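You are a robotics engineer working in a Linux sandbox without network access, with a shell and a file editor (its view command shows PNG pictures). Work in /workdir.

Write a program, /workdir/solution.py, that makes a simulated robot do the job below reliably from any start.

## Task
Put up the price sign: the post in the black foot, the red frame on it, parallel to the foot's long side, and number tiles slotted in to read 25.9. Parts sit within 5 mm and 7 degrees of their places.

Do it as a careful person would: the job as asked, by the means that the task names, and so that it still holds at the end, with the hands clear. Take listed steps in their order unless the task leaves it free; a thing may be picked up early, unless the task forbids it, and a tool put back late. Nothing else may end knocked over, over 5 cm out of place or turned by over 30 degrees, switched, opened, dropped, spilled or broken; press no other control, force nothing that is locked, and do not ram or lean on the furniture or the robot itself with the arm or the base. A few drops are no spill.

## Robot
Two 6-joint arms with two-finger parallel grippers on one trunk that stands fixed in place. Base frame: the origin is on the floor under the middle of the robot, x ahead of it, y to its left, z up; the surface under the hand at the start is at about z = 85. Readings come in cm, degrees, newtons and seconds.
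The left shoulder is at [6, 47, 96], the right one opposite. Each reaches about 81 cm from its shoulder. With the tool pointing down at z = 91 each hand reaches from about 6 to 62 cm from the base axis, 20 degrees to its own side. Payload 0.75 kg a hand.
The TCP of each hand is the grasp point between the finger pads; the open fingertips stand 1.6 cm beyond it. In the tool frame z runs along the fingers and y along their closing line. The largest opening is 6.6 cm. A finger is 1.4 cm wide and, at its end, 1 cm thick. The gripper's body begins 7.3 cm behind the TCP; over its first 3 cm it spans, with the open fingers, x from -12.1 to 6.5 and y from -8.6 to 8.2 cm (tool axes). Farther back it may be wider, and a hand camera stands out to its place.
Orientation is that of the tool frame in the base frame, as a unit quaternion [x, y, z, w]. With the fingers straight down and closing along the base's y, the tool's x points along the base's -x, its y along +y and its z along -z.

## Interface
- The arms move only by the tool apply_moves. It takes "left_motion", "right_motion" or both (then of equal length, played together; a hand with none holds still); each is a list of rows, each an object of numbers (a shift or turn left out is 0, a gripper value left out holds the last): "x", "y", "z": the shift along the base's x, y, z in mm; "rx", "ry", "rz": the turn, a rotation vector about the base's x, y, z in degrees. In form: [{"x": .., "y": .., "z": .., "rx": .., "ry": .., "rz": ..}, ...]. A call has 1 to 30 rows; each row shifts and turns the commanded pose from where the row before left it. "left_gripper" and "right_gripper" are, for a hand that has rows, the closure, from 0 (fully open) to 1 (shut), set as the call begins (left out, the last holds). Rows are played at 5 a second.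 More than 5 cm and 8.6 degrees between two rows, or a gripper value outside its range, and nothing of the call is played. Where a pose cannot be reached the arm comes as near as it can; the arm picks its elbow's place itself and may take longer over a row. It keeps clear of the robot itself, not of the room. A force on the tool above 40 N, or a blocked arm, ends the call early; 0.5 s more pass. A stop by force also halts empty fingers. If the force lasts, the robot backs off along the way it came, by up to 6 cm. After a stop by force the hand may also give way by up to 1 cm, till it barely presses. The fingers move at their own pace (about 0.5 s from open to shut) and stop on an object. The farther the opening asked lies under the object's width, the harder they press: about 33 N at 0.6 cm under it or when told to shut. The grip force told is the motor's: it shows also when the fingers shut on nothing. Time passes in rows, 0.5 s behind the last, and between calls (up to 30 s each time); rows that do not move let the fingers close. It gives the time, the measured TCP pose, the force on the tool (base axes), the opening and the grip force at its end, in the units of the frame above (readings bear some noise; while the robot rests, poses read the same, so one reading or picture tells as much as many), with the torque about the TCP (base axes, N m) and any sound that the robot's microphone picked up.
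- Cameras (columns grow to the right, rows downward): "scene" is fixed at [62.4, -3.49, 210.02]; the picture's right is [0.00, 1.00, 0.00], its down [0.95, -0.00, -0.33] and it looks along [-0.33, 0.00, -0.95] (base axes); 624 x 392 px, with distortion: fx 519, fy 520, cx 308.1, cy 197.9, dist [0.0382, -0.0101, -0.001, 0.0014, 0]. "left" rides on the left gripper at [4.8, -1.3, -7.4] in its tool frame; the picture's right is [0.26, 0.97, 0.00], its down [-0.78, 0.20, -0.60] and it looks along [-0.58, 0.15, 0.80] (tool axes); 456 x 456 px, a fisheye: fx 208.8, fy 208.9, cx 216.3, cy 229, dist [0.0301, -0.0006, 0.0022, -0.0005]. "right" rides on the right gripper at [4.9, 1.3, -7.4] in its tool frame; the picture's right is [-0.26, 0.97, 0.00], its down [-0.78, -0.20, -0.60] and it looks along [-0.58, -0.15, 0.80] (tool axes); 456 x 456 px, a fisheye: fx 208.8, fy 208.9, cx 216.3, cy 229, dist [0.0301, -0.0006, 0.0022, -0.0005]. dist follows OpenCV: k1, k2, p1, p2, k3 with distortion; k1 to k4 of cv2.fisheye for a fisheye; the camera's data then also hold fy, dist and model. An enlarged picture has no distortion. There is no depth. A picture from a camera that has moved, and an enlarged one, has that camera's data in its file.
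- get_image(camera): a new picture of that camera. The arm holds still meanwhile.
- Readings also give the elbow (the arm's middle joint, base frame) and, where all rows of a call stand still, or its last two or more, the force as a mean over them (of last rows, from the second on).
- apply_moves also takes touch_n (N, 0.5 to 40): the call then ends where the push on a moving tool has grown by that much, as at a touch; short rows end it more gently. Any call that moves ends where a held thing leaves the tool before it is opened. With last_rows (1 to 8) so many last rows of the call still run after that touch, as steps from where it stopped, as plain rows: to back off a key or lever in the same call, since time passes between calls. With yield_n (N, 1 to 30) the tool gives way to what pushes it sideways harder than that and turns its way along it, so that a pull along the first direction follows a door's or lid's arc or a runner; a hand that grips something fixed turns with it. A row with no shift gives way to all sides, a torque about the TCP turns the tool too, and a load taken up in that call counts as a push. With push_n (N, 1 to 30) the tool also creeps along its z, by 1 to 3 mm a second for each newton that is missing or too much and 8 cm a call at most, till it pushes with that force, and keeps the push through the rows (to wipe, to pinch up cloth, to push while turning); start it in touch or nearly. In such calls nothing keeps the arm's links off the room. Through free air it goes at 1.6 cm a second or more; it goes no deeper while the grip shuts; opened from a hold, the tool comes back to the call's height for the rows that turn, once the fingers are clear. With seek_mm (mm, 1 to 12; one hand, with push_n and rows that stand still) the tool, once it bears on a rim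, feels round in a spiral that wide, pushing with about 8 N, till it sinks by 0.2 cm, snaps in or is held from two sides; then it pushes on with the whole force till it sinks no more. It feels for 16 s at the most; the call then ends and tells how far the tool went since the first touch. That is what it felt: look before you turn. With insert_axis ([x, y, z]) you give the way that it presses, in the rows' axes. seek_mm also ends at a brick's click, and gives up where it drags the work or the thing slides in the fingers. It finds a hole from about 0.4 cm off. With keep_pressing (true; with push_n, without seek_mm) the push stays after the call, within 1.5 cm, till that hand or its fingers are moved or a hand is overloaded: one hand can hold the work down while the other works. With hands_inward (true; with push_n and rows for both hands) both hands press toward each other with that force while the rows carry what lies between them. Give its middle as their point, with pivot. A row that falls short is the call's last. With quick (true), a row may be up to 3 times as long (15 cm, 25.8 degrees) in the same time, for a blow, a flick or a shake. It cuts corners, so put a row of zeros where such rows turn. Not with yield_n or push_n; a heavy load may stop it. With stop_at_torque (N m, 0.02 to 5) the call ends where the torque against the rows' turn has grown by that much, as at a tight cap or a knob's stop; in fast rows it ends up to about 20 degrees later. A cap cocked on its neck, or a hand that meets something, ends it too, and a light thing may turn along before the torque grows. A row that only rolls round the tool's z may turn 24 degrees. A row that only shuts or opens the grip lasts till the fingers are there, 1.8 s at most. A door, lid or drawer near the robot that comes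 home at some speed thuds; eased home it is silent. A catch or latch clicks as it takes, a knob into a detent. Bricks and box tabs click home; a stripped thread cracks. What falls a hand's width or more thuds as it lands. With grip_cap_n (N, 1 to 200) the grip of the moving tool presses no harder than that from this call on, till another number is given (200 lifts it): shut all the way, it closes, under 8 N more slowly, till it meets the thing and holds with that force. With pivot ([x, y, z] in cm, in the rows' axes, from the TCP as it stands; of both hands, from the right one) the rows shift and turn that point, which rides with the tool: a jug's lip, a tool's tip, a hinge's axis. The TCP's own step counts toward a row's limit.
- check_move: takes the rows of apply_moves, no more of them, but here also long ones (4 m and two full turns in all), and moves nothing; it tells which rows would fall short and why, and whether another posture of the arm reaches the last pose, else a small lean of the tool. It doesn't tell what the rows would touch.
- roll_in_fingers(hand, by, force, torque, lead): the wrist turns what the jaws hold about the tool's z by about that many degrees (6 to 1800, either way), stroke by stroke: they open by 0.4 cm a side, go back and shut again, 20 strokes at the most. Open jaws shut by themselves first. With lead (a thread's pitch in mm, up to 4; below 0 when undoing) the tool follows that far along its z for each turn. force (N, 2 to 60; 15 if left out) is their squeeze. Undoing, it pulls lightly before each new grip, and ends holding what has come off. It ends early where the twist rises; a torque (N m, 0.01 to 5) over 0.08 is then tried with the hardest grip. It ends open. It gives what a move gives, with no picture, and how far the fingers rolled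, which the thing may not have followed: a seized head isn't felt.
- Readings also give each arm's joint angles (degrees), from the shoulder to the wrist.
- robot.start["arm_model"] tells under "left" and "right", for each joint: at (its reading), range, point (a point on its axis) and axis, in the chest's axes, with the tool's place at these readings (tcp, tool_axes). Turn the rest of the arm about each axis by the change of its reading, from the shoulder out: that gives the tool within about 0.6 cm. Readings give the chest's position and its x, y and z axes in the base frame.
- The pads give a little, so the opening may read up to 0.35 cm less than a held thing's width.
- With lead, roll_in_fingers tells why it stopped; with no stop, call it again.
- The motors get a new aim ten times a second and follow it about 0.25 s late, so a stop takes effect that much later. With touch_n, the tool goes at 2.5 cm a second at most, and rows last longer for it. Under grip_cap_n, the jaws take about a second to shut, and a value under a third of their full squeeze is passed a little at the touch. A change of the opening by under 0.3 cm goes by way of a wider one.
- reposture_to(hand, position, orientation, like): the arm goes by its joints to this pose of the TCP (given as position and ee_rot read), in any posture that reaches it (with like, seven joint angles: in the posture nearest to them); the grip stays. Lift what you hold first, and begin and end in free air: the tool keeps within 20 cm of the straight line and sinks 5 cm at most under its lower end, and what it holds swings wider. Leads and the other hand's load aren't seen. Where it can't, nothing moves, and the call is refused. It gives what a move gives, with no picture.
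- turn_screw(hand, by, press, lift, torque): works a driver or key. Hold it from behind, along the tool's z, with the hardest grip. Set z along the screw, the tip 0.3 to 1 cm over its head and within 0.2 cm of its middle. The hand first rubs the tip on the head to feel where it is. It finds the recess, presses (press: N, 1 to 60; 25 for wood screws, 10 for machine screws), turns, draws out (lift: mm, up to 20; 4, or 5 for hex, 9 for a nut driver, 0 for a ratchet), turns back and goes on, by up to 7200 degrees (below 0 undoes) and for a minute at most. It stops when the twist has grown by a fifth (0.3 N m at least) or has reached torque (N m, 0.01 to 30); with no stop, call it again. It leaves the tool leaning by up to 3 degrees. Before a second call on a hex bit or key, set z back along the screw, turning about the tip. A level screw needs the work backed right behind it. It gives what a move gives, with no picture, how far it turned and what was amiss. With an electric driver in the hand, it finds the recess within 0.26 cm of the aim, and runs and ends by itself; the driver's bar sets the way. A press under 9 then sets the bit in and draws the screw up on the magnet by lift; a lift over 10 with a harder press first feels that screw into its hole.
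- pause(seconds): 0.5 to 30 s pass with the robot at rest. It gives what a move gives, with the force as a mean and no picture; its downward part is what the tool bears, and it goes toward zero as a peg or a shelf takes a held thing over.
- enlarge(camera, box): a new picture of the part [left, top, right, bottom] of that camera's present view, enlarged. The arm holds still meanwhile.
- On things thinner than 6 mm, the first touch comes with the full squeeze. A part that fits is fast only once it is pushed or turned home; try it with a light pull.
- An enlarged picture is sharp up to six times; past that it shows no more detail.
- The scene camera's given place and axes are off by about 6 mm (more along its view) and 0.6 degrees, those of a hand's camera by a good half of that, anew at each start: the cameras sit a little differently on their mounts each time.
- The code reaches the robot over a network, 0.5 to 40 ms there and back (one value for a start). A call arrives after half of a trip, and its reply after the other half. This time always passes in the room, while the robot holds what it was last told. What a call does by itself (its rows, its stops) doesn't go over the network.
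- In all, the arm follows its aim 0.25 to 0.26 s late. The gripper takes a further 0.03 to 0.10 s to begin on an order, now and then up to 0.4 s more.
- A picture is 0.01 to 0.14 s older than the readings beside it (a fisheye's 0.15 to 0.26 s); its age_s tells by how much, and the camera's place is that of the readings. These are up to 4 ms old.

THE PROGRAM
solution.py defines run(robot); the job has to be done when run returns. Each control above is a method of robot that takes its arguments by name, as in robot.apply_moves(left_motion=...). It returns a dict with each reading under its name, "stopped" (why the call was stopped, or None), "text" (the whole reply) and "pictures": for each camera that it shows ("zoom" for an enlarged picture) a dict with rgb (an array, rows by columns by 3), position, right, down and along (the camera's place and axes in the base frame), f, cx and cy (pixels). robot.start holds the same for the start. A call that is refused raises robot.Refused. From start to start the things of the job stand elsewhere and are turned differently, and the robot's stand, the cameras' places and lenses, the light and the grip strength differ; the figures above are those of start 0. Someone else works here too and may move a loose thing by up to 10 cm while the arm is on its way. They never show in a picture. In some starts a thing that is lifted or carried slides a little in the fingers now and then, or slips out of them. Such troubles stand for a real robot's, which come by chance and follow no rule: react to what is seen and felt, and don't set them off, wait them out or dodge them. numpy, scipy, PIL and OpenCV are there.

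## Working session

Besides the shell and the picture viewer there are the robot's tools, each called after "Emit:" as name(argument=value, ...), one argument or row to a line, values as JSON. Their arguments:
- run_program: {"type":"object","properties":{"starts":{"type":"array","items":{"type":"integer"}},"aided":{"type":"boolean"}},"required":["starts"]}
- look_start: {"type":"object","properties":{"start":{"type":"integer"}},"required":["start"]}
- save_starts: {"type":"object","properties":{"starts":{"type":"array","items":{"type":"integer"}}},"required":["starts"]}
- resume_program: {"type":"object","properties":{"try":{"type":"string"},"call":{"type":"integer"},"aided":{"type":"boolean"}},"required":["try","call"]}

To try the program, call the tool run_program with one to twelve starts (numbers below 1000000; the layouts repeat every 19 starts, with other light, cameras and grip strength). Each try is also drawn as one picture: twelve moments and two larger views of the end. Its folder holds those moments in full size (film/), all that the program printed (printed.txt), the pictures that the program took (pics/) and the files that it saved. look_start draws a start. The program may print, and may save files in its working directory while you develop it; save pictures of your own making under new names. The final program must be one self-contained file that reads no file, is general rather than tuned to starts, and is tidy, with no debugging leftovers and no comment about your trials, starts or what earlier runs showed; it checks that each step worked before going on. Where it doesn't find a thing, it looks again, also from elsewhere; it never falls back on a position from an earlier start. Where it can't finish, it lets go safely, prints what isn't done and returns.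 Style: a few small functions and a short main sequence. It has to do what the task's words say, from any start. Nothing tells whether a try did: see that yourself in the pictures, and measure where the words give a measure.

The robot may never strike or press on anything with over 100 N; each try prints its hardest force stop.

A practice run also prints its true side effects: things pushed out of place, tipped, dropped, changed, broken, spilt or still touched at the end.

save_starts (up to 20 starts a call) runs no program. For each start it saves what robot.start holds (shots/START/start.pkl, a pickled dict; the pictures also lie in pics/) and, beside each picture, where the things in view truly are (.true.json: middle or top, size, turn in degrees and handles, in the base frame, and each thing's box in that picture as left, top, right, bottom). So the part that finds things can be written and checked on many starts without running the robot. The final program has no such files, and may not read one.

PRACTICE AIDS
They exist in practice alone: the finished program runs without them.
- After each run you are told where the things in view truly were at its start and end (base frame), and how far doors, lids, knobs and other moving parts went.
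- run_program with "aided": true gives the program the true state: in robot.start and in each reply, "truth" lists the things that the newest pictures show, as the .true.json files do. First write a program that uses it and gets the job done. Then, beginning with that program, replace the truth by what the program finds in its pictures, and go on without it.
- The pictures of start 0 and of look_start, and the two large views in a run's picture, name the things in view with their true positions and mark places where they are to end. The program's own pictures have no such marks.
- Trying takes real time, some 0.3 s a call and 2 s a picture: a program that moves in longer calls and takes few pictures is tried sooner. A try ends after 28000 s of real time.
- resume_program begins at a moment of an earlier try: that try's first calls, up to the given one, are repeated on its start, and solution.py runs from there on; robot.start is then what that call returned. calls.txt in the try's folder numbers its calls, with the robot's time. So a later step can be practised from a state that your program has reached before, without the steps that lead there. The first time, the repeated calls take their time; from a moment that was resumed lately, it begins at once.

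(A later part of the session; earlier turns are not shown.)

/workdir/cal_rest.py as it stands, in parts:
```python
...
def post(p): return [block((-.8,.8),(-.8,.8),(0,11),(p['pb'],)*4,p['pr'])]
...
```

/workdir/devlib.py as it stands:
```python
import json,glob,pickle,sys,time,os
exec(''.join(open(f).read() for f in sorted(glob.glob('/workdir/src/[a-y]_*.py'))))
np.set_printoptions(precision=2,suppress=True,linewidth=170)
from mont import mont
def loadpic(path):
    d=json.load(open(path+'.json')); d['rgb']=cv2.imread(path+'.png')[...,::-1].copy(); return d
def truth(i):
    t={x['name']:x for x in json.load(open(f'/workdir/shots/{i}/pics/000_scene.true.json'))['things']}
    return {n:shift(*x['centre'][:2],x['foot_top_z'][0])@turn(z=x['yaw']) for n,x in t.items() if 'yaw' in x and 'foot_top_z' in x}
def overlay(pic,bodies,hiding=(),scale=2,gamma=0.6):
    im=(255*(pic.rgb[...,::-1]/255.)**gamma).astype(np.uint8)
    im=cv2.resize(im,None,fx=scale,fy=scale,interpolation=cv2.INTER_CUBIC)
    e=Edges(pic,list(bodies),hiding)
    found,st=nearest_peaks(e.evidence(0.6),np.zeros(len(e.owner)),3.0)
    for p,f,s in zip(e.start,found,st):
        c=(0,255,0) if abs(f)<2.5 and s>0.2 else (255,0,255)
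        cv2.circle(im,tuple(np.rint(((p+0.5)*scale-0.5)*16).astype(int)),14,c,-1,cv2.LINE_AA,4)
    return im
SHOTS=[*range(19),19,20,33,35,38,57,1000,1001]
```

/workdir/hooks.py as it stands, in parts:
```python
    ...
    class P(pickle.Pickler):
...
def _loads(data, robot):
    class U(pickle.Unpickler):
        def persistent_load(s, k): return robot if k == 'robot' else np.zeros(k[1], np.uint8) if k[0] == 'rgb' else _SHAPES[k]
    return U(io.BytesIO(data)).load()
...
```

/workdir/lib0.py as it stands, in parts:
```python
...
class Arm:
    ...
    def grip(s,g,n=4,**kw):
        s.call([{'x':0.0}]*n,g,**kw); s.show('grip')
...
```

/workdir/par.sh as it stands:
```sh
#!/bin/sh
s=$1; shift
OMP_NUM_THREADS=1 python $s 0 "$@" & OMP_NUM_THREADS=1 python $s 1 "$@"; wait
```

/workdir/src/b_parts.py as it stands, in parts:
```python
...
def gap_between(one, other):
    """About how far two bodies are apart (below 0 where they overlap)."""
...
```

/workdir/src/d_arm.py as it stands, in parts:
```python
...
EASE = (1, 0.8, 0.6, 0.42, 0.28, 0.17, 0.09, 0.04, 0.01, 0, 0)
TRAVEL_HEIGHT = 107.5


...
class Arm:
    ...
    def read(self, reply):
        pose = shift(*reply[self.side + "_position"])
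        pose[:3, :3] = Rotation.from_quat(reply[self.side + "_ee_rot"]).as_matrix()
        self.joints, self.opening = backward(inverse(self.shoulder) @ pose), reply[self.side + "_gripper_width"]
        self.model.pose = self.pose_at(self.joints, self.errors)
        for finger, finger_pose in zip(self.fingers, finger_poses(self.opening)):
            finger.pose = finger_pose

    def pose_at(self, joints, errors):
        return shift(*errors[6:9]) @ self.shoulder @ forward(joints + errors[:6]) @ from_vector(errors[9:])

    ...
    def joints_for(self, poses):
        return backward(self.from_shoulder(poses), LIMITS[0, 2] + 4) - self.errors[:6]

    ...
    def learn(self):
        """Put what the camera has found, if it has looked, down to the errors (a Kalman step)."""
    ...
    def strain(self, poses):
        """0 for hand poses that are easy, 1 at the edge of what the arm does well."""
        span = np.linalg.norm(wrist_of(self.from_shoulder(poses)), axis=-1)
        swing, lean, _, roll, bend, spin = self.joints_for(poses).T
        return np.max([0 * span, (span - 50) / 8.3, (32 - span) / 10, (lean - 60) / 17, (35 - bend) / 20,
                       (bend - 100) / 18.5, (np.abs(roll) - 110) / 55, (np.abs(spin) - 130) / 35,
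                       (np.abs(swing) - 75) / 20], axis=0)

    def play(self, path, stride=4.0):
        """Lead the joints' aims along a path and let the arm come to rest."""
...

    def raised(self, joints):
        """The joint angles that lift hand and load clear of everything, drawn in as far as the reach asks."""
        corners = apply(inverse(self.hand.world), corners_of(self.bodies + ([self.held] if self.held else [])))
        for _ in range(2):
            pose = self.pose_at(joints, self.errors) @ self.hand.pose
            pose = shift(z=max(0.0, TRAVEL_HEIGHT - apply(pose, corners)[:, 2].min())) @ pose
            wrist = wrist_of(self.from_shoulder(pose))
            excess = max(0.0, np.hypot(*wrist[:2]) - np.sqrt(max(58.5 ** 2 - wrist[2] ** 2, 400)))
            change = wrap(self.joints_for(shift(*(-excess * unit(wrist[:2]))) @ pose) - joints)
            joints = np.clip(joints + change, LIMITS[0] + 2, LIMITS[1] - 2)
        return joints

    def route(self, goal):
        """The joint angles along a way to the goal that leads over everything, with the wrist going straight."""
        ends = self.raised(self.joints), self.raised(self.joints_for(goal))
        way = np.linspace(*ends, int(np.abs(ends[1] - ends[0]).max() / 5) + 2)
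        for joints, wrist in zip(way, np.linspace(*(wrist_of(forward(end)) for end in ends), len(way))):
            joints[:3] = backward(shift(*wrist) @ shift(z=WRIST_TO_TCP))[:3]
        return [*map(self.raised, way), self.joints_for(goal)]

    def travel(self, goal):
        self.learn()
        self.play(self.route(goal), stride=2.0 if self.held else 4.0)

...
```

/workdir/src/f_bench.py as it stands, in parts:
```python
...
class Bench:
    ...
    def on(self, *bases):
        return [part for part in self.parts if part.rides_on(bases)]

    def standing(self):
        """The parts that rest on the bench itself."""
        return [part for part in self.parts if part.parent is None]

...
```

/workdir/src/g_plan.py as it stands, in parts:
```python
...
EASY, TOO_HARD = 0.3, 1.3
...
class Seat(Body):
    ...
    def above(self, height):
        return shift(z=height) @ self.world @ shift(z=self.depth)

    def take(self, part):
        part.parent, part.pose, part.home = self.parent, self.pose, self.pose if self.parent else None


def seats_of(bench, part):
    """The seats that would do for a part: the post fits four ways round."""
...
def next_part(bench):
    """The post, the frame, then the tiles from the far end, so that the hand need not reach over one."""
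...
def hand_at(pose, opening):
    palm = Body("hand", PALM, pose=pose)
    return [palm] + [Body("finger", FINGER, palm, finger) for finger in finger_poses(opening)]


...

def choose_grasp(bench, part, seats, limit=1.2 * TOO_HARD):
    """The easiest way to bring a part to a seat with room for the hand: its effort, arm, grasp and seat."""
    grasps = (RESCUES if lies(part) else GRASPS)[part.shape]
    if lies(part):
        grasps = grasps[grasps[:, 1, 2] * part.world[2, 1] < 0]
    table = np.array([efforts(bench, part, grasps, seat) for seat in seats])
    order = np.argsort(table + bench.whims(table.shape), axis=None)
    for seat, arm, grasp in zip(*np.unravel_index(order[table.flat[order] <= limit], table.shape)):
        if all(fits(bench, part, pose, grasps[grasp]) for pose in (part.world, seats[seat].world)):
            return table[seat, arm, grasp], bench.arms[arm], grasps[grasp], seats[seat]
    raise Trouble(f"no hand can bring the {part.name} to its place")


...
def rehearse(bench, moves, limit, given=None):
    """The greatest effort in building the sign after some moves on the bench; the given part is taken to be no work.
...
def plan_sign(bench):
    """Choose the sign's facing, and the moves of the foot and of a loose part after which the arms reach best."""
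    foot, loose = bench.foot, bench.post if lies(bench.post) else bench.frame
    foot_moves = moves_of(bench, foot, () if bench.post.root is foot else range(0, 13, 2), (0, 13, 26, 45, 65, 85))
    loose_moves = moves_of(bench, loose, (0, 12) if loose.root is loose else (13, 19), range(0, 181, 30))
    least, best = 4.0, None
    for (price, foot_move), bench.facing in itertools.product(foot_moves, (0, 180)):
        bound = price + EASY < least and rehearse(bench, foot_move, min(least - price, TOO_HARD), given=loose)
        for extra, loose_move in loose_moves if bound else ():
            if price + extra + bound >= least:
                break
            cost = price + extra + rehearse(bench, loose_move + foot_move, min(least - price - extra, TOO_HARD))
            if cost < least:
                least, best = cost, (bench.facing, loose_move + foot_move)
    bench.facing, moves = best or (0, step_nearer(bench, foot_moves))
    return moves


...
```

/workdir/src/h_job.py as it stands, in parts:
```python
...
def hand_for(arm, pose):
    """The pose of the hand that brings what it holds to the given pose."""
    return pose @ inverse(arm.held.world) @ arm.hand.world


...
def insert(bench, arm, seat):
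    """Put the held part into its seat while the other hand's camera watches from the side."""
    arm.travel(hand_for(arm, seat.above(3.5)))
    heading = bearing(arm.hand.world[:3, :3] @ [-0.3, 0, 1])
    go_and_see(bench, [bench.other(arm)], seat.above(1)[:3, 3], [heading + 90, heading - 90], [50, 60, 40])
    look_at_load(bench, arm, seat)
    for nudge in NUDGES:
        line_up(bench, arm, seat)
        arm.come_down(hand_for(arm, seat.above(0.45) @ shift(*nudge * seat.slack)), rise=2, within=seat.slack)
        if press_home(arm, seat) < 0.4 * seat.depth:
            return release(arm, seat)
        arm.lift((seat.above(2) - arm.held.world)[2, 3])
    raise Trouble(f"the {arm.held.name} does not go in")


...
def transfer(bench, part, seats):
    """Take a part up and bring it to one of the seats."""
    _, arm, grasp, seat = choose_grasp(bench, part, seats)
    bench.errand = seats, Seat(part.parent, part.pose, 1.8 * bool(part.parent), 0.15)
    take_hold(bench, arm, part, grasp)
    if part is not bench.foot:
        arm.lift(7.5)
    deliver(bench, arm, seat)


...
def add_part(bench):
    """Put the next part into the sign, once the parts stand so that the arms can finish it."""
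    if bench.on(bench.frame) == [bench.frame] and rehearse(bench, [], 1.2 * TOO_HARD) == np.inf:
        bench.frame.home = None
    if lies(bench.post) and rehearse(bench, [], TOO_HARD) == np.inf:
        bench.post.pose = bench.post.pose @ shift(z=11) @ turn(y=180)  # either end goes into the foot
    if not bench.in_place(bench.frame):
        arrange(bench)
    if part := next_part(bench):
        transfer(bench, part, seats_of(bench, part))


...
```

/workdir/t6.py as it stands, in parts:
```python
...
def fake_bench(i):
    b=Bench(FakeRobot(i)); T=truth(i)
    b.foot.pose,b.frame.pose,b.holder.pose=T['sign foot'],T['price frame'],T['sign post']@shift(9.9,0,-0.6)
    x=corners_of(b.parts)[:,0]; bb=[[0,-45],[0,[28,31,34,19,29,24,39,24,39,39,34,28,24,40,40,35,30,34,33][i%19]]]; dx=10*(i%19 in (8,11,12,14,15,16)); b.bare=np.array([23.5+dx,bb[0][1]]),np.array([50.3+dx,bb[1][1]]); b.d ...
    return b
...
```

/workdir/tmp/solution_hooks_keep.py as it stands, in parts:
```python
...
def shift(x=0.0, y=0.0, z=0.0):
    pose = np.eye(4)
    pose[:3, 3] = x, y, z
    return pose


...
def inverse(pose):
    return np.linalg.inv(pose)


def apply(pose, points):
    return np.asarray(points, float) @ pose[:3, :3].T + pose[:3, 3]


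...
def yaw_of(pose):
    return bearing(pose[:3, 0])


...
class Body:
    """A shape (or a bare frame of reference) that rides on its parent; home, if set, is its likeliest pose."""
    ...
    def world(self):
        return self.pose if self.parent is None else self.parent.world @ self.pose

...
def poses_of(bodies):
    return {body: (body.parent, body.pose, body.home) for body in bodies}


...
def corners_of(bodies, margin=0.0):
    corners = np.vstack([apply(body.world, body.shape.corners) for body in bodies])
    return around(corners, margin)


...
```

```bash
cd /workdir; cut -c1-220 runs/049_start312/log.txt | head -90; ls runs/049_start312/*.pkl | grep /r0 ; cat replay.py; cat t6.py | head -40
```

```text
[4 11s] s001 find foot scene [44.43  5.94 87.15] x [0.10 0.99 0.00] z [0.00 0.00 1.00] 96 [45.5, 5.8, 86.9] 84.0 0
[5 11s] s002 find frame scene [47.59 22.40 90.58] x [-0.98  0.22  0.00] z [0.00 0.00 1.00] 95 [49.4, 21.8, 88.8] 168.0 0
[6 11s] s003 find holder scene [ 39.73 -18.91  86.36] x [ 0.05 -1.00  0.00] z [0.00 0.00 1.00] 89 None None None
[10 22s] s004 find holder left [ 40.16 -29.03  86.36] x [-0.05  1.00  0.00] z [0.00 0.00 1.00] 64 None None None
[15 37s] s005 find holder right [ 39.76 -19.32  86.36] x [ 0.05 -1.00  0.00] z [0.00 0.00 1.00] 77 [40.8, -18.9, 86.2] -87.0 0
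[18 54s]   see left aside 0 tilt 30 dist 16 strain 0.00
[20 54s] s006 mount left [ 5.27 -1.30 -7.55] ['1.00', '1.00', '1.00']
[23 55s] s007 look left foot [ 1.41  0.08 -0.23  0.79  2.28 -1.36] 98/98
[26 71s]   see right aside 1 tilt 30 dist 21 strain 0.11
[28 71s] s008 mount right [ 4.75  1.08 -7.11] ['1.00', '1.00', '0.96']
[31 72s] s009 look right foot [ 0.47  0.12 -0.15 -0.18  1.49 -4.14] 89/71
[35 91s]   see left aside 0 tilt 36 dist 16 strain 0.38
[38 92s] s010 look left frame [-0.06  0.07 -0.05  1.23  0.56 -0.08] 82/90
[42 108s]   see right aside 0 tilt 36 dist 16 strain 0.00
[45 109s] s011 look right holder [ 0.26  0.71 -0.35  0.26 -1.32 -0.37] 85/95
[46 117s] PLAN 180 [('foot', [-4.0, 0.0], -13)] 10s
[46 117s] GRASP foot left x 0.0 heading -90 tilt 30  strain 0.07
[51 136s] s012 look left foot [ 0.02  0.00  0.04 -0.54 -0.23 -0.40] 100/100
[55 142s] s013 look left foot [-0.06  0.08  0.13 -0.50 -0.09 -0.30] 86/97
[58 150s]   held 2.78 [0.20 0.00 0.06 0.00 0.57 0.00]
[66 170s] s014 find foot scene [41.23  6.76 87.15] x [0.30 0.95 0.00] z [0.00 0.00 1.00] 94 [42.3, 6.6, 86.9] 73.0 0
[67 170s] s015 find frame scene [47.64 22.41 90.58] x [-0.98  0.22  0.00] z [0.00 0.00 1.00] 97 [49.4, 21.8, 88.8] 168.0 0
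[69 170s] s016 find holder scene [ 39.73 -18.72  86.36] x [ 0.05 -1.00  0.00] z [0.00 0.00 1.00] 95 [40.8, -18.9, 86.2] -87.0 0
[69 170s] PLAN 180 [('foot', [-2.0, 0.0], 0)] 6s
[69 170s] GRASP foot left x 0.0 heading -90 tilt 30  strain 0.00
[74 188s] s017 look left foot [ 0.06 -0.05 -0.01 -0.25 -0.19 -0.18] 100/100
[78 194s] s018 look left foot [ 0.05  0.01  0.12 -0.31 -0.43 -0.31] 75/97
[80 200s]   held 2.77 [ 0.07  0.00  0.03  0.00 -0.04  0.00]
[88 221s] s019 find foot scene [39.76  7.40 87.15] x [0.27 0.96 0.00] z [0.00 0.00 1.00] 93 [40.8, 7.3, 86.9] 74.0 0
[89 221s] s020 find frame scene [47.65 22.41 90.58] x [-0.98  0.22  0.00] z [0.00 0.00 1.00] 97 [49.4, 21.8, 88.8] 168.0 0
[90 221s] s021 find holder scene [ 39.73 -18.70  86.36] x [ 0.05 -1.00  0.00] z [0.00 0.00 1.00] 97 [40.8, -18.9, 86.2] -87.0 0
[90 221s] PLAN 180 [] 2s
[90 221s] GRASP post right x 0.0 heading 180 tilt 45  strain 0.00
[96 236s] s022 look right holder [-0.08  0.59  0.64  0.30  0.91 -0.46] 93/94
[100 242s] s023 look right holder [-0.18  0.59  0.65 -0.10  1.20 -0.76] 92/93
[102 248s]   held 1.47 [ 0.10  0.00 -0.01  0.00  0.23  0.00]
[106 265s]   see left aside 11 tilt 60 dist 21 strain 0.50
[113 268s] s024 load post off [ 0.41  0.16  2.78  0.79  0.55 -0.48] grip [ 0.36 -0.00  0.17 -0.12 -0.43  0.06] 77/100/93/100 82/96/65/96 true-est [-0.02 -0.05 -0.08] yaw 0 tilts 1 0
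[123 281s] s025 load post off [ 0.06 -0.05  1.30 -0.24 -0.69 -1.24] grip [0.29 0.00 0.26 0.51 0.59 0.56] 82/100/80/100 90/97/90/90 true-est [-0.00 -0.03 -0.10] yaw 1 tilts 1 0
[130 300s]   press (0.05 0.11 3.06|2) (-0.21 0.08 2.39|7) (-0.37 0.02 1.19|4) (-0.37 0.02 0.12|6) (-0.37 -0.00 0.06|9)
[136 306s] s026 look left foot [ 0.02 -0.03  0.37 -0.61  0.23  0.06] 85/90
[136 306s]   seated post True share 0.91 height 0.00 true-est [0.00 0.00 0.00] yaw 0 tilts 0 0
[137 314s] TROUBLE the arms cannot reach the parts
[147 327s] s027 find foot scene [39.77  7.39 87.15] x [0.27 0.96 0.00] z [0.00 0.00 1.00] 91 [40.8, 7.3, 86.9] 74.0 0
[148 327s] s028 find frame scene [47.65 22.41 90.58] x [-0.98  0.22  0.00] z [0.00 0.00 1.00] 97 [49.4, 21.8, 88.8] 168.0 0
[150 327s] s029 find holder scene [ 39.71 -18.64  86.36] x [ 0.05 -1.00  0.00] z [0.00 0.00 1.00] 95 [40.8, -18.9, 86.2] -87.0 0
[150 327s] PLAN 180 [] 0s
[150 327s] GRASP frame left x 3.7 heading 0 tilt 30  strain 0.96
[156 348s] s030 look left frame [-0.06 -0.23  0.09  0.12 -0.12  0.14] 84/51
[162 360s] s031 look left frame [-0.04 -0.20  0.11  0.08  0.17  0.19] 75/100
[164 367s]   held 1.11 [ 0.13  0.00  0.00  0.00 -0.11  0.00]
[166 374s] TEXT stopped in row 11 (left hand): the held thing left the tool; the commanded pose is now the measured one ['heard: thud', 'stopped in row 11 (left hand): the held thing left the tool; the commanded pose is 
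[166 374s] TROUBLE the left arm stopped: stopped in row 11 (left hand): the held thing left the tool; the commanded pose is now the measured one
[177 392s] s032 find foot scene [39.77  7.39 87.15] x [0.27 0.96 0.00] z [0.00 0.00 1.00] 91 [40.8, 7.3, 86.9] 74.0 0
[179 392s] s033 find holder scene [ 39.70 -18.62  86.36] x [ 0.05 -1.00  0.00] z [0.00 0.00 1.00] 95 [40.8, -18.9, 86.2] -87.0 0
[181 405s]   see left aside 9 tilt 38 dist 16 strain 0.00
[183 406s] TROUBLE the foot is not where it was
[183 406s] s034 look left foot [0.00 0.00 0.00 0.00 0.00 0.00] 40
[183 406s]   seated frame False share 0.40 height 0.00 true-est [ 22.40  17.51 -97.50] yaw 37 tilts 90 0
[188 413s] s035 find frame scene [47.65 22.41 90.58] x [-0.98  0.22  0.00] z [0.00 0.00 1.00] 0 [30.0, 33.6, 1.2] 111.0 90
[194 426s] s036 find frame left [47.65 22.41 90.58] x [-0.98  0.22  0.00] z [0.00 0.00 1.00] 0 [30.0, 33.6, 1.2] 111.0 90
[201 446s] s037 find frame right [47.65 22.41 90.58] x [-0.98  0.22  0.00] z [0.00 0.00 1.00] 0 [30.0, 33.6, 1.2] 111.0 90
[202 458s] TROUBLE the frame is not found
[210 464s] s038 find foot scene [39.77  7.40 87.15] x [0.27 0.96 0.00] z [0.00 0.00 1.00] 91 [40.8, 7.3, 86.9] 74.0 0
[211 464s] s039 find holder scene [ 39.71 -18.62  86.36] x [ 0.05 -1.00  0.00] z [0.00 0.00 1.00] 95 [40.8, -18.9, 86.2] -87.0 0
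[213 475s]   see left aside 10 tilt 49 dist 16 strain 0.25
[215 476s] TROUBLE the foot is not where it was
[215 476s] s040 look left foot [0.00 0.00 0.00 0.00 0.00 0.00] 7
[215 476s]   seated frame False share 0.42 height 0.00 true-est [ 22.40  17.51 -97.50] yaw 37 tilts 90 0
[220 484s] s041 find frame scene [47.65 22.41 90.58] x [-0.98  0.22  0.00] z [0.00 0.00 1.00] 0 [30.0, 33.6, 1.2] 111.0 90
[226 498s] s042 find frame left [47.65 22.41 90.58] x [-0.98  0.22  0.00] z [0.00 0.00 1.00] 0 [30.0, 33.6, 1.2] 111.0 90
[233 517s] s043 find frame right [47.65 22.41 90.58] x [-0.98  0.22  0.00] z [0.00 0.00 1.00] 0 [30.0, 33.6, 1.2] 111.0 90
[234 530s] TROUBLE the frame is not found
[242 535s] s044 find foot scene [39.77  7.40 87.15] x [0.27 0.96 0.00] z [0.00 0.00 1.00] 90 [40.8, 7.3, 86.9] 74.0 0
[244 535s] s045 find holder scene [ 39.69 -18.59  86.36] x [ 0.05 -1.00  0.00] z [0.00 0.00 1.00] 94 [40.8, -18.9, 86.2] -87.0 0
[246 548s]   see left aside 20 tilt 49 dist 16 strain 0.31
[249 549s] s046 look left foot [ 0.35  1.40 -0.03 -2.70  0.17 -1.06] 47/35
[249 549s]   seated frame False share 0.01 height 0.00 true-est [ 22.31  17.44 -97.50] yaw 37 tilts 90 0
[254 558s] s047 find frame scene [47.65 22.41 90.58] x [-0.98  0.22  0.00] z [0.00 0.00 1.00] 0 [30.0, 33.6, 1.2] 111.0 90
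[260 572s] s048 find frame left [47.65 22.41 90.58] x [-0.98  0.22  0.00] z [0.00 0.00 1.00] 0 [30.0, 33.6, 1.2] 111.0 90
[267 591s] s049 find frame right [47.65 22.41 90.58] x [-0.98  0.22  0.00] z [0.00 0.00 1.00] 0 [30.0, 33.6, 1.2] 111.0 90
[268 603s] TROUBLE the frame is not found
[276 608s] s050 find foot scene [39.77  7.42 87.15] x [0.27 0.96 0.00] z [0.00 0.00 1.00] 92 [40.8, 7.3, 86.9] 74.0 0
[278 608s] s051 find holder scene [ 39.70 -18.64  86.36] x [ 0.05 -1.00  0.00] z [0.00 0.00 1.00] 97 [40.8, -18.9, 86.2] -87.0 0
[280 621s]   see left aside 9 tilt 48 dist 21 strain 0.14
[282 622s] TROUBLE the foot is not where it was
[282 622s] s052 look left foot [0.00 0.00 0.00 0.00 0.00 0.00] 37
[282 622s]   seated frame False share 0.43 height 0.00 true-est [ 22.38  17.35 -97.50] yaw 37 tilts 90 0
[287 630s] s053 find frame scene [47.65 22.41 90.58] x [-0.98  0.22  0.00] z [0.00 0.00 1.00] 0 [30.0, 33.6, 1.2] 111.0 90
[293 643s] s054 find frame left [47.65 22.41 90.58] x [-0.98  0.22  0.00] z [0.00 0.00 1.00] 0 [30.0, 33.6, 1.2] 111.0 90
runs/049_start312/r046.pkl
runs/049_start312/r069.pkl
runs/049_start312/r090.pkl
"""python replay.py RUN N [N...] : re-run saved looks with the present sources; overlay in tmp/a.jpg (after=as the run left it)"""
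import sys,os,glob,json
os.chdir('/workdir/tmp')
exec(''.join(open(f).read() for f in sorted(glob.glob('/workdir/'+os.environ.get('SRC','src')+'/[a-y]_*.py')))+open('/workdir/hooks.py').read())
os.chdir('/workdir'); _log=sys.stdout
def loadpic(path):
    d=json.load(open(path+'.json')); d['rgb']=cv2.imread(path+'.png')[...,::-1].copy(); return d
def overlay(pic,bodies,hiding=(),scale=1.4,gamma=0.7):
    im=(255*(pic.rgb[...,::-1]/255.)**gamma).astype(np.uint8)
    im=cv2.resize(im,None,fx=scale,fy=scale,interpolation=cv2.INTER_CUBIC)
    e=Edges(pic,list(bodies),hiding); found,st=nearest_peaks(e.evidence(0.6),np.zeros(len(e.owner)),3.0)
    for p,f,s in zip(e.start,found,st):
        cv2.circle(im,tuple(np.rint(((p+0.5)*scale-0.5)*16).astype(int)),15,(0,255,0) if abs(f)<2.5 and s>0.2 else (255,0,255),-1,cv2.LINE_AA,4)
    return im
class Fake(_Robot):
    def __init__(s,run,replies):
        s.files=sorted((f[:-4] for f in glob.glob(f'/workdir/runs/{run}/pics/*.png') if not os.path.basename(f).startswith('000_')),key=lambda f:int(os.path.basename(f).split('_')[0])); s.replies=list(replies); s.run=run; s.taken=[]
    def __getattr__(s,name):
        def call(**k):
            pic=name in('get_image','enlarge')
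            if not s.replies: raise Trouble('no more recorded replies')
            def ok(r):
                if (r[1] is not None)!=pic: return False
                if not pic: return True
                f=s.files[r[1]-1]
                if name=='get_image': return f.endswith(k['camera'])
                return f.endswith('zoom') and np.linalg.norm(np.subtract(json.load(open(f+'.json'))['position'],s.cams[k['camera']].world[:3,3]))<6
            r=next((r for r in s.replies if ok(r)),None)
            if r is None: raise Trouble('no more recorded replies')
            s.replies=[q for q in s.replies if q is not r]
            if not pic: return r[0]
            d=loadpic(s.files[r[1]-1]); s.taken.append(Picture(d,s.cams[k['camera']]))
            return {**r[0],'pictures':{'zoom' if name=='enlarge' else k['camera']:d}}
        return call
def load(run,n,after=False):
    run=os.path.basename(glob.glob(f'/workdir/runs/{run}*')[0])
    name,before,replies,aft,truth=pickle.load(open(f'/workdir/runs/{run}/s{int(n):03d}.pkl','rb'))
    robot=Fake(run,replies); args=_loads(aft if after else before,robot); _state['truth']=truth
    arms=args[0].arms if hasattr(args[0],'arms') else [args[0]]
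    robot.cams={a.side:a.camera for a in arms}
    if hasattr(args[0],'arms'): robot.cams['scene']=args[0].scene
    for k,c in robot.cams.items():
        f=f'/workdir/runs/{run}/pics/000_{k}.png'
        if os.path.exists(f): c.first.rgb=cv2.imread(f)[...,::-1].copy()
    return name,args,robot
def draw(robot,args,path='/workdir/tmp/a.jpg',pick=None,scale=1.4):
    bench=args[0]; bodies=(bench.parts+[f for a in bench.arms for f in a.fingers]) if hasattr(bench,'arms') else bench.fingers
    pics=robot.taken if pick is None else [robot.taken[i] for i in pick]
    ims=[overlay(p,bodies,bench.bodies,scale) for p in pics]
    h=max(i.shape[0] for i in ims); w=max(i.shape[1] for i in ims); ims=[np.pad(i,((0,h-i.shape[0]),(0,w-i.shape[1]),(0,0))) for i in ims]
    if len(ims)>1 and len(ims)%2: ims.append(0*ims[0])
    cv2.imwrite(path,np.vstack([np.hstack(ims[i:i+2]) for i in range(0,len(ims),2)]))
def replay(run,n):
    name,args,robot=load(run,n); _state['n']=int(n)-1; os.chdir('/workdir/tmp')
    try: globals()[name](*args)
    except Trouble as e: pass
    os.chdir('/workdir'); return robot,args
if __name__=='__main__':
    for n in sys.argv[2:]: robot,args=replay(sys.argv[1],n)
    draw(robot,args)
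from devlib import *
class FakeRobot:
    def __init__(s,i): s.start=pickle.load(open(f'/workdir/shots/{i}/start.pkl','rb'))
def fake_bench(i):
    b=Bench(FakeRobot(i)); T=truth(i)
    b.foot.pose,b.frame.pose,b.holder.pose=T['sign foot'],T['price frame'],T['sign post']@shift(9.9,0,-0.6)
    x=corners_of(b.parts)[:,0]; bb=[[0,-45],[0,[28,31,34,19,29,24,39,24,39,39,34,28,24,40,40,35,30,34,33][i%19]]]; dx=10*(i%19 in (8,11,12,14,15,16)); b.bare=np.array([23.5+dx,bb[0][1]]),np.array([50.3+dx,bb[1][1]]); b.digits=[b.tiles[k] for k in (2,3,5)]
    return b
def show(b,place):
    out=[]
    for p,pl in place:
        e,a,g,s=choose_grasp(b,p,[Seat(None,pl,0)]); out.append('MOVE %s %s %d %s %.2f'%(p.name,(pl-p.world)[:2,3].round().astype(int).tolist(),round(wrap(yaw_of(pl)-yaw_of(p.world))),a.side[0],e)); s.take(p)
    while p:=next_part(b):
        e,a,g,s=choose_grasp(b,p,seats_of(b,p)); s.take(p)
        out.append('%s %s %.2f x%.0f h%.0f t%.0f'%(p.name if p not in b.digits else '259'[b.digits.index(p)],a.side[0],e,apply(g,[.3,0,.9])[0],wrap(bearing(g[:3,1])-90),np.degrees(np.arccos(-g[2,2]))))
    return ' | '.join(out)
if __name__=='__main__':
  for i in map(int,sys.argv[1:]) if sys.argv[1:] else range(19):
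    b=fake_bench(i); t=time.time(); f=b.foot.pose
    try: place=plan_sign(b)
    except Trouble as e: print(i,e); continue
    print(i,'%.0fs'%(time.time()-t),b.facing,'y%d'%b.bare[1][1],show(b,place))
```

View /workdir/runs/049_start312/film.png

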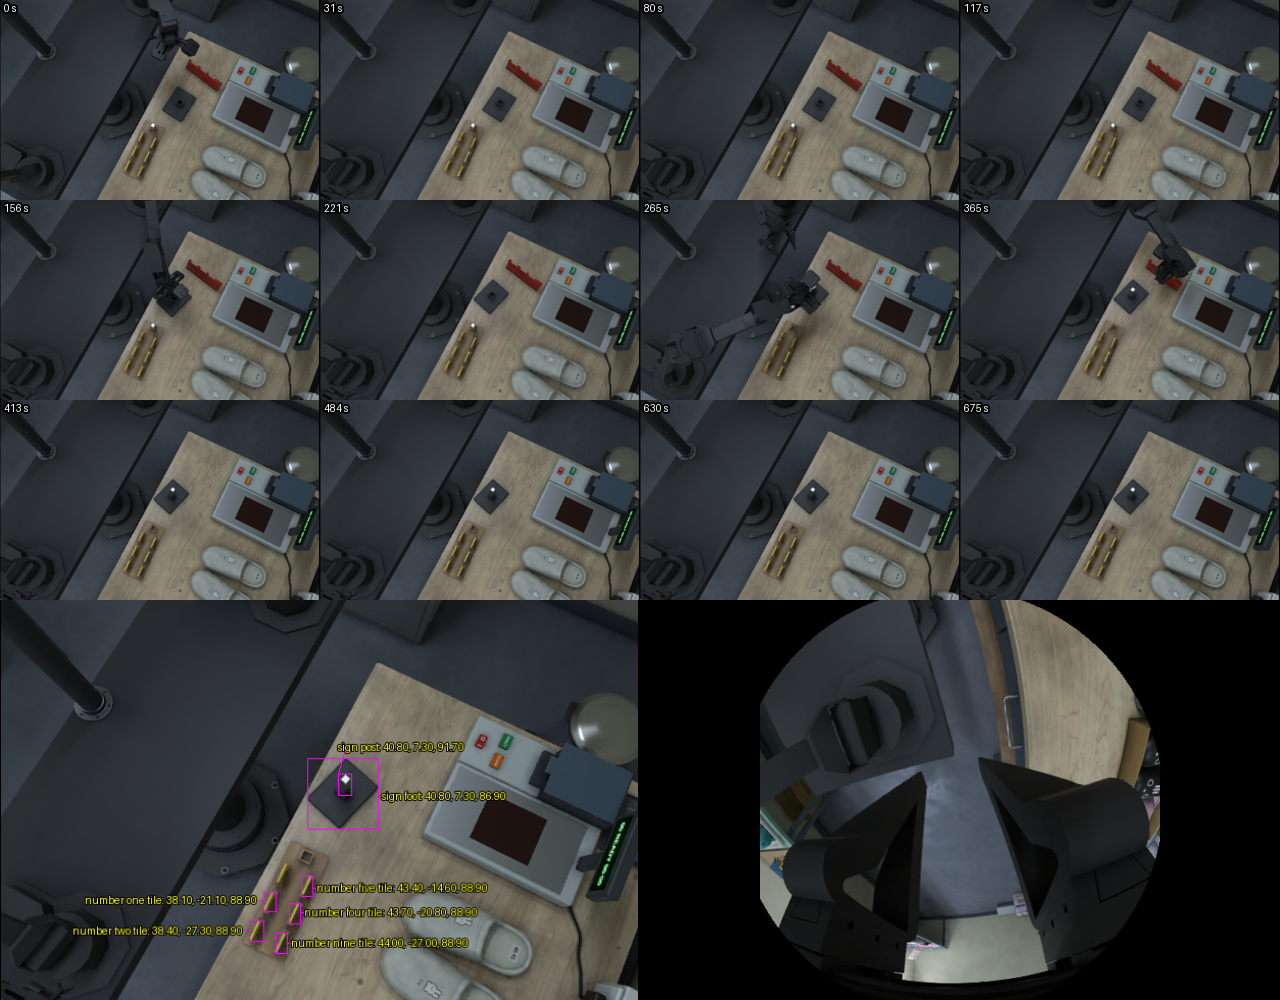

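```bash
cd /workdir && cat > t60.py <<'E'
from replay import *
from replay import _loads,_plan
np.set_printoptions(precision=1,suppress=True)
for f in sorted(glob.glob('runs/049_start312/r*.pkl')):
    b=_loads(open(f,'rb').read(),None); b.setbacks=0
    print(f,'bare',b.bare,'rehearse %.2f'%rehearse(b,[],3))
    before=poses_of(b.parts)
    try:
      while p:=next_part(b):
        e,a,g,s=choose_grasp(b,p,seats_of(b,p),3); print('  ',p.name,a.side,'%.2f'%e, np.round([a.strain(x@g) for x in (p.world,shift(z=4)@p.world,s.world,s.above(2))],2).tolist()); 
        if p is b.frame and '150' in f:
            a.joints=a.joints_for(shift(z=7.5)@p.world@g); a.model.pose=a.pose_at(a.joints,a.errors); a.held=p; p.parent,p.pose=a.grip,inverse(g); a.grip.pose=np.eye(4)
            for j in a.route(s.above(3.5)@g):
                w=a.pose_at(j,a.errors)@a.hand.pose@inverse(g); print('     ',apply(w,[0,0,3]),'yaw %.0f tilt %.0f'%(yaw_of(w),np.degrees(np.arccos(w[2,2]))),j)
            a.held=None
        s.take(p)
    except Trouble as e: print(e)
E
python t60.py; sed -n '163,170p' runs/049_start312/calls.txt | cut -c1-300
```

```text
runs/049_start312/r046.pkl bare (array([ 32.0, -58.4]), array([59.2, 40.0])) rehearse inf
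   post left 0.16 [0.17, 0.24, 0.0, 0.0]
   frame left 1.38 [0.96, 0.96, 0.85, 1.07]
no hand can bring the tile to its place
runs/049_start312/r069.pkl bare (array([ 32.0, -58.4]), array([59.2, 40.0])) rehearse 1.40
   post right 0.15 [0.0, 0.0, 0.4, 0.28]
   frame left 0.90 [0.96, 0.96, 0.65, 0.88]
   tile right 1.40 [0.0, 0.0, 0.73, 1.07]
   tile right 1.23 [0.0, 0.0, 0.66, 1.04]
   tile right 0.08 [0.0, 0.0, 0.04, 0.16]
runs/049_start312/r090.pkl bare (array([ 32.0, -58.4]), array([59.2, 40.0])) rehearse 1.27
   post right 0.15 [0.0, 0.0, 0.27, 0.44]
   frame left 0.92 [0.96, 0.96, 0.47, 0.71]
   tile right 1.27 [0.0, 0.0, 0.7, 1.04]
   tile right 1.12 [0.0, 0.0, 0.63, 1.02]
   tile right 0.08 [0.0, 0.0, 0.0, 0.33]
runs/049_start312/r150.pkl bare (array([ 32.0, -58.4]), array([59.2, 40.0])) rehearse 1.25
   frame left 0.91 [0.96, 0.95, 0.47, 0.7]
      [ 45.1  23.0 113.5] yaw 174 tilt 22 [-28.7  33.5  30.1 -12.6 119.0 155.9]
      [ 44.8  22.5 113.4] yaw 178 tilt 22 [-29.5  33.6  30.1 -13.3 118.5 150.8]
      [ 44.7  22.0 113.4] yaw -178 tilt 21 [-30.3  33.7  30.1 -14.0 117.5 145.8]
      [ 44.5  21.4 113.3] yaw -174 tilt 21 [-31.0  33.7  30.1 -14.7 116.5 140.7]
      [ 44.4  20.9 113.3] yaw -170 tilt 21 [-31.8  33.8  30.1 -15.4 115.5 135.6]
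      [ 44.1  20.3 113.2] yaw -166 tilt 20 [-32.6  33.9  30.1 -16.1 114.4 130.6]
      [ 43.9  19.7 113.1] yaw -162 tilt 20 [-33.4  34.0  30.1 -16.7 113.2 125.5]
      [ 43.6  19.1 113.0] yaw -157 tilt 19 [-34.1  34.2  30.1 -17.4 112.0 120.5]
      [ 43.3  18.5 112.9] yaw -153 tilt 18 [-34.9  34.3  30.1 -18.1 110.8 115.4]
      [ 43.0  17.8 112.8] yaw -149 tilt 18 [-35.7  34.5  30.1 -18.7 109.6 110.4]
      [ 42.7  17.2 112.6] yaw -145 tilt 17 [-36.4  34.8  30.1 -19.4 108.3 105.4]
      [ 42.3  16.5 112.4] yaw -141 tilt 15 [-37.2  35.0  30.1 -20.0 106.9 100.4]
      [ 41.9  15.8 112.3] yaw -137 tilt 14 [-37.9  35.2  30.1 -20.6 105.6  95.5]
      [ 41.5  15.0 112.1] yaw -133 tilt 13 [-38.7  35.5  30.1 -21.3 104.2  90.5]
      [ 41.1  14.2 111.9] yaw -129 tilt 11 [-39.4  35.8  30.1 -21.9 102.7  85.6]
      [ 40.7  13.4 111.7] yaw -125 tilt 10 [-40.1  36.2  30.1 -22.5 101.2  80.7]
      [ 40.2  12.6 111.4] yaw -121 tilt 8 [-40.8  36.5  30.1 -23.1  99.7  75.8]
      [ 39.7  11.7 111.2] yaw -117 tilt 6 [-41.6  36.9  30.1 -23.7  98.1  70.9]
      [ 39.2  10.8 111.0] yaw -113 tilt 4 [-42.3  37.3  30.1 -24.4  96.5  66.1]
      [ 38.7   9.9 110.7] yaw -110 tilt 2 [-43.0  37.7  30.1 -25.0  94.9  61.3]
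      [ 38.2   8.9 110.5] yaw -106 tilt 0 [-43.7  38.2  30.1 -25.6  93.2  56.5]
      [ 39.8   7.4 103.7] yaw -106 tilt nan [-43.7  39.2  41.9 -25.6  81.7  62.1]
   tile right 1.25 [0.0, 0.0, 0.69, 1.04]
   tile right 1.12 [0.0, 0.0, 0.63, 1.02]
   tile right 0.08 [0.0, 0.0, 0.0, 0.33]
163 365.4 s apply_moves
164 366.8 s apply_moves
165 370.9 s apply_moves
166 373.5 s apply_moves
167 374.6 s pause
168 375.6 s pause
169 376.7 s apply_moves
170 377.8 s pause/workdir/t60.py:14: RuntimeWarning: invalid value encountered in arccos
  w=a.pose_at(j,a.errors)@a.hand.pose@inverse(g); print('     ',apply(w,[0,0,3]),'yaw %.0f tilt %.0f'%(yaw_of(w),np.degrees(np.arccos(w[2,2]))),j)
```

```bash
cd /workdir && python - <<'E'
import re
def sub(f,a,b):
    s=open(f).read(); assert s.count(a)==1,(f,a,s.count(a)); open(f,'w').write(s.replace(a,b))
d='src/d_arm.py'
sub(d,'''    def raised(self, joints):
        """The joint angles that lift hand and load clear of everything, drawn in as far as the reach asks."""''',
'''    def raised(self, joints, height):
        """The joint angles that lift hand and load above a height, drawn in as far as the reach asks."""''')
sub(d,'TRAVEL_HEIGHT - apply(pose, corners)','height - apply(pose, corners)')
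sub(d,'''    def route(self, goal):
        """The joint angles along a way to the goal that leads over everything, with the wrist going straight."""
        ends = self.raised(self.joints), self.raised(self.joints_for(goal))''',
'''    def route(self, goal, height=TRAVEL_HEIGHT):
        """The joint angles along a way to the goal that keeps above a height, with the wrist going straight."""
        ends = self.raised(self.joints, height), self.raised(self.joints_for(goal), height)''')
sub(d,'return [*map(self.raised, way), self.joints_for(goal)]','return [*(self.raised(joints, height) for joints in way), self.joints_for(goal)]')
sub(d,'''    def travel(self, goal):
        self.learn()
        self.play(self.route(goal), stride''','''    def travel(self, goal, height=TRAVEL_HEIGHT):
        self.learn()
        self.play(self.route(goal, height), stride''')
sub(d,'TRAVEL_HEIGHT = 107.5\n','TRAVEL_HEIGHT = 107.5  # above everything on the bench\n')
g='src/g_plan.py'
sub(g,'''def choose_grasp(bench, part, seats, limit=1.2 * TOO_HARD):''','''def most_effort(bench, spare=0.0):
    """The greatest effort to take on; it rises once the post pins the foot, and after setbacks."""
    return TOO_HARD + spare + 0.2 * (bench.post.root is bench.foot) + 0.1 * bench.setbacks


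def choose_grasp(bench, part, seats, limit):''')
sub(g,'''    least, best = 4.0, None
''','''    least, best, limit = 4.0, None, most_effort(bench)
''')
sub(g,'min(least - price, TOO_HARD)','min(least - price, limit)')
sub(g,'min(least - price - extra, TOO_HARD)','min(least - price - extra, limit)')
h='src/h_job.py'
sub(h,'''    arm.travel(hand_for(arm, seat.above(3.5)))
''','''    tallest = corners_of(bench.on(*bench.standing()))[:, 2].max()
    arm.travel(hand_for(arm, seat.above(3.5)), height=min(tallest + 3.5, TRAVEL_HEIGHT))
''')
sub(h,'choose_grasp(bench, part, seats)','choose_grasp(bench, part, seats, most_effort(bench, spare=0.2))')
sub(h,'rehearse(bench, [], 1.2 * TOO_HARD)','rehearse(bench, [], most_effort(bench, spare=0.2))')
sub(h,'rehearse(bench, [], TOO_HARD)','rehearse(bench, [], most_effort(bench))')
E
grep -n "TOO_HARD\|choose_grasp(" src/*.py; awk 'length>120' src/*.py
cat > t61.py <<'E'
# carry routes on all layouts: least gap between hand/load and the other parts, tilt, heights
from t6 import *
for i in range(int(sys.argv[1]),19,2):
    b=fake_bench(i)
    for _ in range(6):
        moves=plan_sign(b)
        if not moves: break
        moves[0][0].pose=moves[0][1]
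    out=[]
    while p:=next_part(b):
        e,a,g,s=choose_grasp(b,p,seats_of(b,p),1.7)
        a.joints=a.joints_for(shift(z=7.5)@p.world@g); a.model.pose=a.pose_at(a.joints,a.errors); a.held=p; p.parent,p.pose=a.grip,inverse(g); a.grip.pose=np.eye(4)
        others=b.on(*b.standing()); top=corners_of(others)[:,2].max(); res=[]
        for H in (TRAVEL_HEIGHT,min(top+3.5,TRAVEL_HEIGHT)):
            R=[a.joints,*a.route(s.above(3.5)@g,H)]; P=[a.pose_at(j0+t*(j1-j0),a.errors) for j0,j1 in zip(R,R[1:]) for t in (0.5,1)]
            gap=min(gap_between(x,o) for w in P[::2] for x in [Body('p',p.shape,pose=w@inverse(g)),*hand_at(w,1)] for o in others)
            W=np.array([w@inverse(g) for w in P]); res.append('gap %.1f z %.0f tilt %.0f xmin %.0f'%(gap,W[:,2,3].max(),np.degrees(np.arccos(W[:,2,2].clip(-1,1))).max(),W[:,0,3].min()-b.bare[0][0]))
        if p.name!='tile': out.append(p.name+': '+' -> '.join(res))
        elif float(res[1].split()[1])<2.5: out.append('tile '+' -> '.join(res))
        a.held=None; s.take(p)
    print(i,' | '.join(out),flush=True)
E
./par.sh t61.py
```

```text
src/g_plan.py:18:EASY, TOO_HARD = 0.3, 1.3
src/g_plan.py:93:    return TOO_HARD + spare + 0.2 * (bench.post.root is bench.foot) + 0.1 * bench.setbacks
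src/g_plan.py:96:def choose_grasp(bench, part, seats, limit):
src/g_plan.py:149:            effort, _, _, seat = choose_grasp(bench, part, [Seat(None, place)], limit)
src/g_plan.py:154:            effort, _, _, seat = (0, None, None, seats[0]) if part is given else choose_grasp(bench, part, seats, limit)
src/g_plan.py:173:            if has_room(bench, bench.foot, place) and choose_grasp(bench, bench.foot, [Seat(None, place)], TOO_HARD):
src/h_job.py:170:    _, arm, grasp, seat = choose_grasp(bench, part, seats, most_effort(bench, spare=0.2))
0 post: gap 8.3 z 108 tilt 2 xmin 7 -> gap 2.8 z 96 tilt 2 xmin 8 | frame: gap 6.9 z 109 tilt 11 xmin 10 -> gap 3.5 z 103 tilt 12 xmin 10 | tile gap 2.3 z 108 tilt 3 xmin 10 -> gap 2.3 z 108 tilt 3 xmin 10 | tile gap 2.3 z 108 tilt 4 xmin 10 -> gap 2.3 z 108 tilt 4 xmin 10
2 post: gap 8.3 z 108 tilt 2 xmin 13 -> gap 2.8 z 96 tilt 2 xmin 13 | frame: gap 7.0 z 108 tilt 6 xmin 14 -> gap 3.4 z 101 tilt 4 xmin 14 | tile gap 2.3 z 108 tilt 3 xmin 15 -> gap 2.3 z 108 tilt 3 xmin 15 | tile gap 2.3 z 108 tilt 4 xmin 15 -> gap 2.3 z 108 tilt 4 xmin 15
1 post: gap 8.2 z 108 tilt 3 xmin 8 -> gap 2.8 z 96 tilt 3 xmin 7 | frame: gap 7.0 z 108 tilt 4 xmin 13 -> gap 3.4 z 101 tilt 3 xmin 14 | tile gap 2.3 z 108 tilt 5 xmin 11 -> gap 2.3 z 108 tilt 5 xmin 11 | tile gap 2.3 z 108 tilt 6 xmin 11 -> gap 2.3 z 108 tilt 6 xmin 11
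3 post: gap 8.3 z 108 tilt 14 xmin 11 -> gap 2.8 z 96 tilt 15 xmin 11 | frame: gap 6.9 z 108 tilt 2 xmin 12 -> gap 3.5 z 101 tilt 3 xmin 12 | tile gap 2.3 z 108 tilt 10 xmin 13 -> gap 2.3 z 108 tilt 10 xmin 13 | tile gap 2.3 z 108 tilt 5 xmin 8 -> gap 2.3 z 108 tilt 5 xmin 8
5 post: gap 8.3 z 108 tilt 3 xmin 8 -> gap 2.8 z 96 tilt 2 xmin 8 | frame: gap 7.0 z 112 tilt 30 xmin 7 -> gap 3.5 z 106 tilt 33 xmin 8 | tile gap 2.3 z 109 tilt 38 xmin 5 -> gap 2.3 z 109 tilt 38 xmin 5 | tile gap 2.3 z 109 tilt 61 xmin -3 -> gap 2.3 z 109 tilt 61 xmin -3
4 post: gap 8.2 z 108 tilt 7 xmin 7 -> gap 2.8 z 96 tilt 7 xmin 7 | frame: gap 7.0 z 114 tilt 36 xmin 6 -> gap 3.5 z 107 tilt 46 xmin 9 | tile gap 2.3 z 109 tilt 39 xmin 5 -> gap 2.3 z 109 tilt 39 xmin 5 | tile gap 2.3 z 109 tilt 55 xmin 1 -> gap 2.3 z 109 tilt 55 xmin 1
7 post: gap 7.8 z 108 tilt 9 xmin 8 -> gap 2.8 z 96 tilt 10 xmin 8 | frame: gap 7.0 z 111 tilt 26 xmin 8 -> gap 3.5 z 105 tilt 29 xmin 8 | tile gap 2.3 z 109 tilt 33 xmin 5 -> gap 2.3 z 109 tilt 33 xmin 5 | tile gap 2.3 z 109 tilt 53 xmin -3 -> gap 2.3 z 109 tilt 53 xmin -3
9 post: gap 7.8 z 108 tilt 7 xmin 7 -> gap 2.8 z 96 tilt 8 xmin 8 | frame: gap 6.9 z 108 tilt 2 xmin 8 -> gap 3.5 z 101 tilt 2 xmin 8 | tile gap 2.3 z 108 tilt 9 xmin 8 -> gap 2.3 z 108 tilt 9 xmin 8 | tile gap 2.3 z 108 tilt 11 xmin 6 -> gap 2.3 z 108 tilt 11 xmin 6
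6 post: gap 8.5 z 108 tilt 6 xmin 6 -> gap 2.8 z 96 tilt 7 xmin 8 | frame: gap 7.0 z 108 tilt 1 xmin 7 -> gap 3.5 z 101 tilt 1 xmin 7 | tile gap 2.3 z 108 tilt 11 xmin 7 -> gap 2.3 z 108 tilt 11 xmin 7 | tile gap 2.3 z 108 tilt 10 xmin 5 -> gap 2.3 z 108 tilt 10 xmin 5
11 post: gap 8.4 z 108 tilt 15 xmin 9 -> gap 2.8 z 96 tilt 17 xmin 10 | frame: gap 6.9 z 113 tilt 38 xmin 2 -> gap 3.1 z 107 tilt 43 xmin 5 | tile gap 2.3 z 108 tilt 2 xmin 12 -> gap 2.3 z 108 tilt 2 xmin 12 | tile gap 2.3 z 108 tilt 2 xmin 13 -> gap 2.3 z 108 tilt 2 xmin 13
13 post: gap 8.4 z 108 tilt 6 xmin 9 -> gap 2.8 z 96 tilt 7 xmin 11 | frame: gap 7.0 z 109 tilt 9 xmin 9 -> gap 3.2 z 102 tilt 9 xmin 10 | tile gap 2.3 z 108 tilt 11 xmin 10 -> gap 2.3 z 108 tilt 11 xmin 10 | tile gap 2.3 z 108 tilt 13 xmin 7 -> gap 2.3 z 108 tilt 13 xmin 7
15 post: gap 8.4 z 108 tilt 19 xmin 5 -> gap 2.8 z 97 tilt 22 xmin 5 | frame: gap 6.9 z 109 tilt 7 xmin 9 -> gap 3.5 z 102 tilt 9 xmin 10 | tile gap 2.3 z 108 tilt 24 xmin 6 -> gap 2.3 z 108 tilt 24 xmin 6 | tile gap 2.3 z 109 tilt 37 xmin 1 -> gap 2.3 z 109 tilt 37 xmin 1
17 post: gap 8.3 z 108 tilt 1 xmin 12 -> gap 2.8 z 96 tilt 1 xmin 14 | frame: gap 7.0 z 108 tilt 4 xmin 14 -> gap 3.4 z 101 tilt 3 xmin 14 | tile gap 2.3 z 108 tilt 22 xmin 12 -> gap 2.3 z 108 tilt 22 xmin 12 | tile gap 2.3 z 109 tilt 34 xmin 5 -> gap 2.3 z 109 tilt 34 xmin 5
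8 post: gap 8.3 z 108 tilt 3 xmin 7 -> gap 2.8 z 96 tilt 3 xmin 7 | frame: gap 7.0 z 110 tilt 24 xmin 7 -> gap 3.5 z 103 tilt 18 xmin 9 | tile gap 2.3 z 108 tilt 5 xmin 8 -> gap 2.3 z 108 tilt 5 xmin 8 | tile gap 2.3 z 108 tilt 6 xmin 7 -> gap 2.3 z 108 tilt 6 xmin 7
10 post: gap 8.3 z 108 tilt 10 xmin 8 -> gap 2.8 z 96 tilt 11 xmin 8 | frame: gap 7.0 z 108 tilt 5 xmin 11 -> gap 3.5 z 102 tilt 5 xmin 11 | tile gap 2.3 z 108 tilt 3 xmin 10 -> gap 2.3 z 108 tilt 3 xmin 10 | tile gap 2.3 z 108 tilt 4 xmin 12 -> gap 2.3 z 108 tilt 4 xmin 12
12 post: gap 8.4 z 108 tilt 6 xmin 8 -> gap 2.8 z 96 tilt 7 xmin 8 | frame: gap 6.9 z 114 tilt 45 xmin -4 -> gap 3.1 z 108 tilt 51 xmin -6 | tile gap 2.3 z 108 tilt 5 xmin 8 -> gap 2.3 z 108 tilt 5 xmin 8 | tile gap 2.3 z 108 tilt 6 xmin 7 -> gap 2.3 z 108 tilt 6 xmin 7
14 post: gap 8.3 z 108 tilt 2 xmin 4 -> gap 2.8 z 96 tilt 2 xmin 5 | frame: gap 7.0 z 113 tilt 37 xmin -1 -> gap 2.2 z 107 tilt 47 xmin -1 | tile gap 2.3 z 108 tilt 3 xmin 5 -> gap 2.3 z 108 tilt 3 xmin 5 | tile gap 2.3 z 108 tilt 4 xmin 3 -> gap 2.3 z 108 tilt 4 xmin 3
16 post: gap 8.4 z 108 tilt 11 xmin 9 -> gap 2.8 z 96 tilt 14 xmin 11 | frame: gap 7.0 z 115 tilt 50 xmin -2 -> gap 3.5 z 108 tilt 57 xmin 1 | tile gap 2.3 z 108 tilt 3 xmin 11 -> gap 2.3 z 108 tilt 3 xmin 11 | tile gap 2.3 z 108 tilt 4 xmin 10 -> gap 2.3 z 108 tilt 4 xmin 10
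18 post: gap 8.3 z 108 tilt 1 xmin 10 -> gap 2.8 z 96 tilt 1 xmin 11 | frame: gap 7.0 z 108 tilt 4 xmin 11 -> gap 3.4 z 101 tilt 3 xmin 11 | tile gap 2.3 z 109 tilt 31 xmin 8 -> gap 2.3 z 109 tilt 31 xmin 8 | tile gap 2.3 z 109 tilt 46 xmin 2 -> gap 2.3 z 109 tilt 46 xmin 2
```

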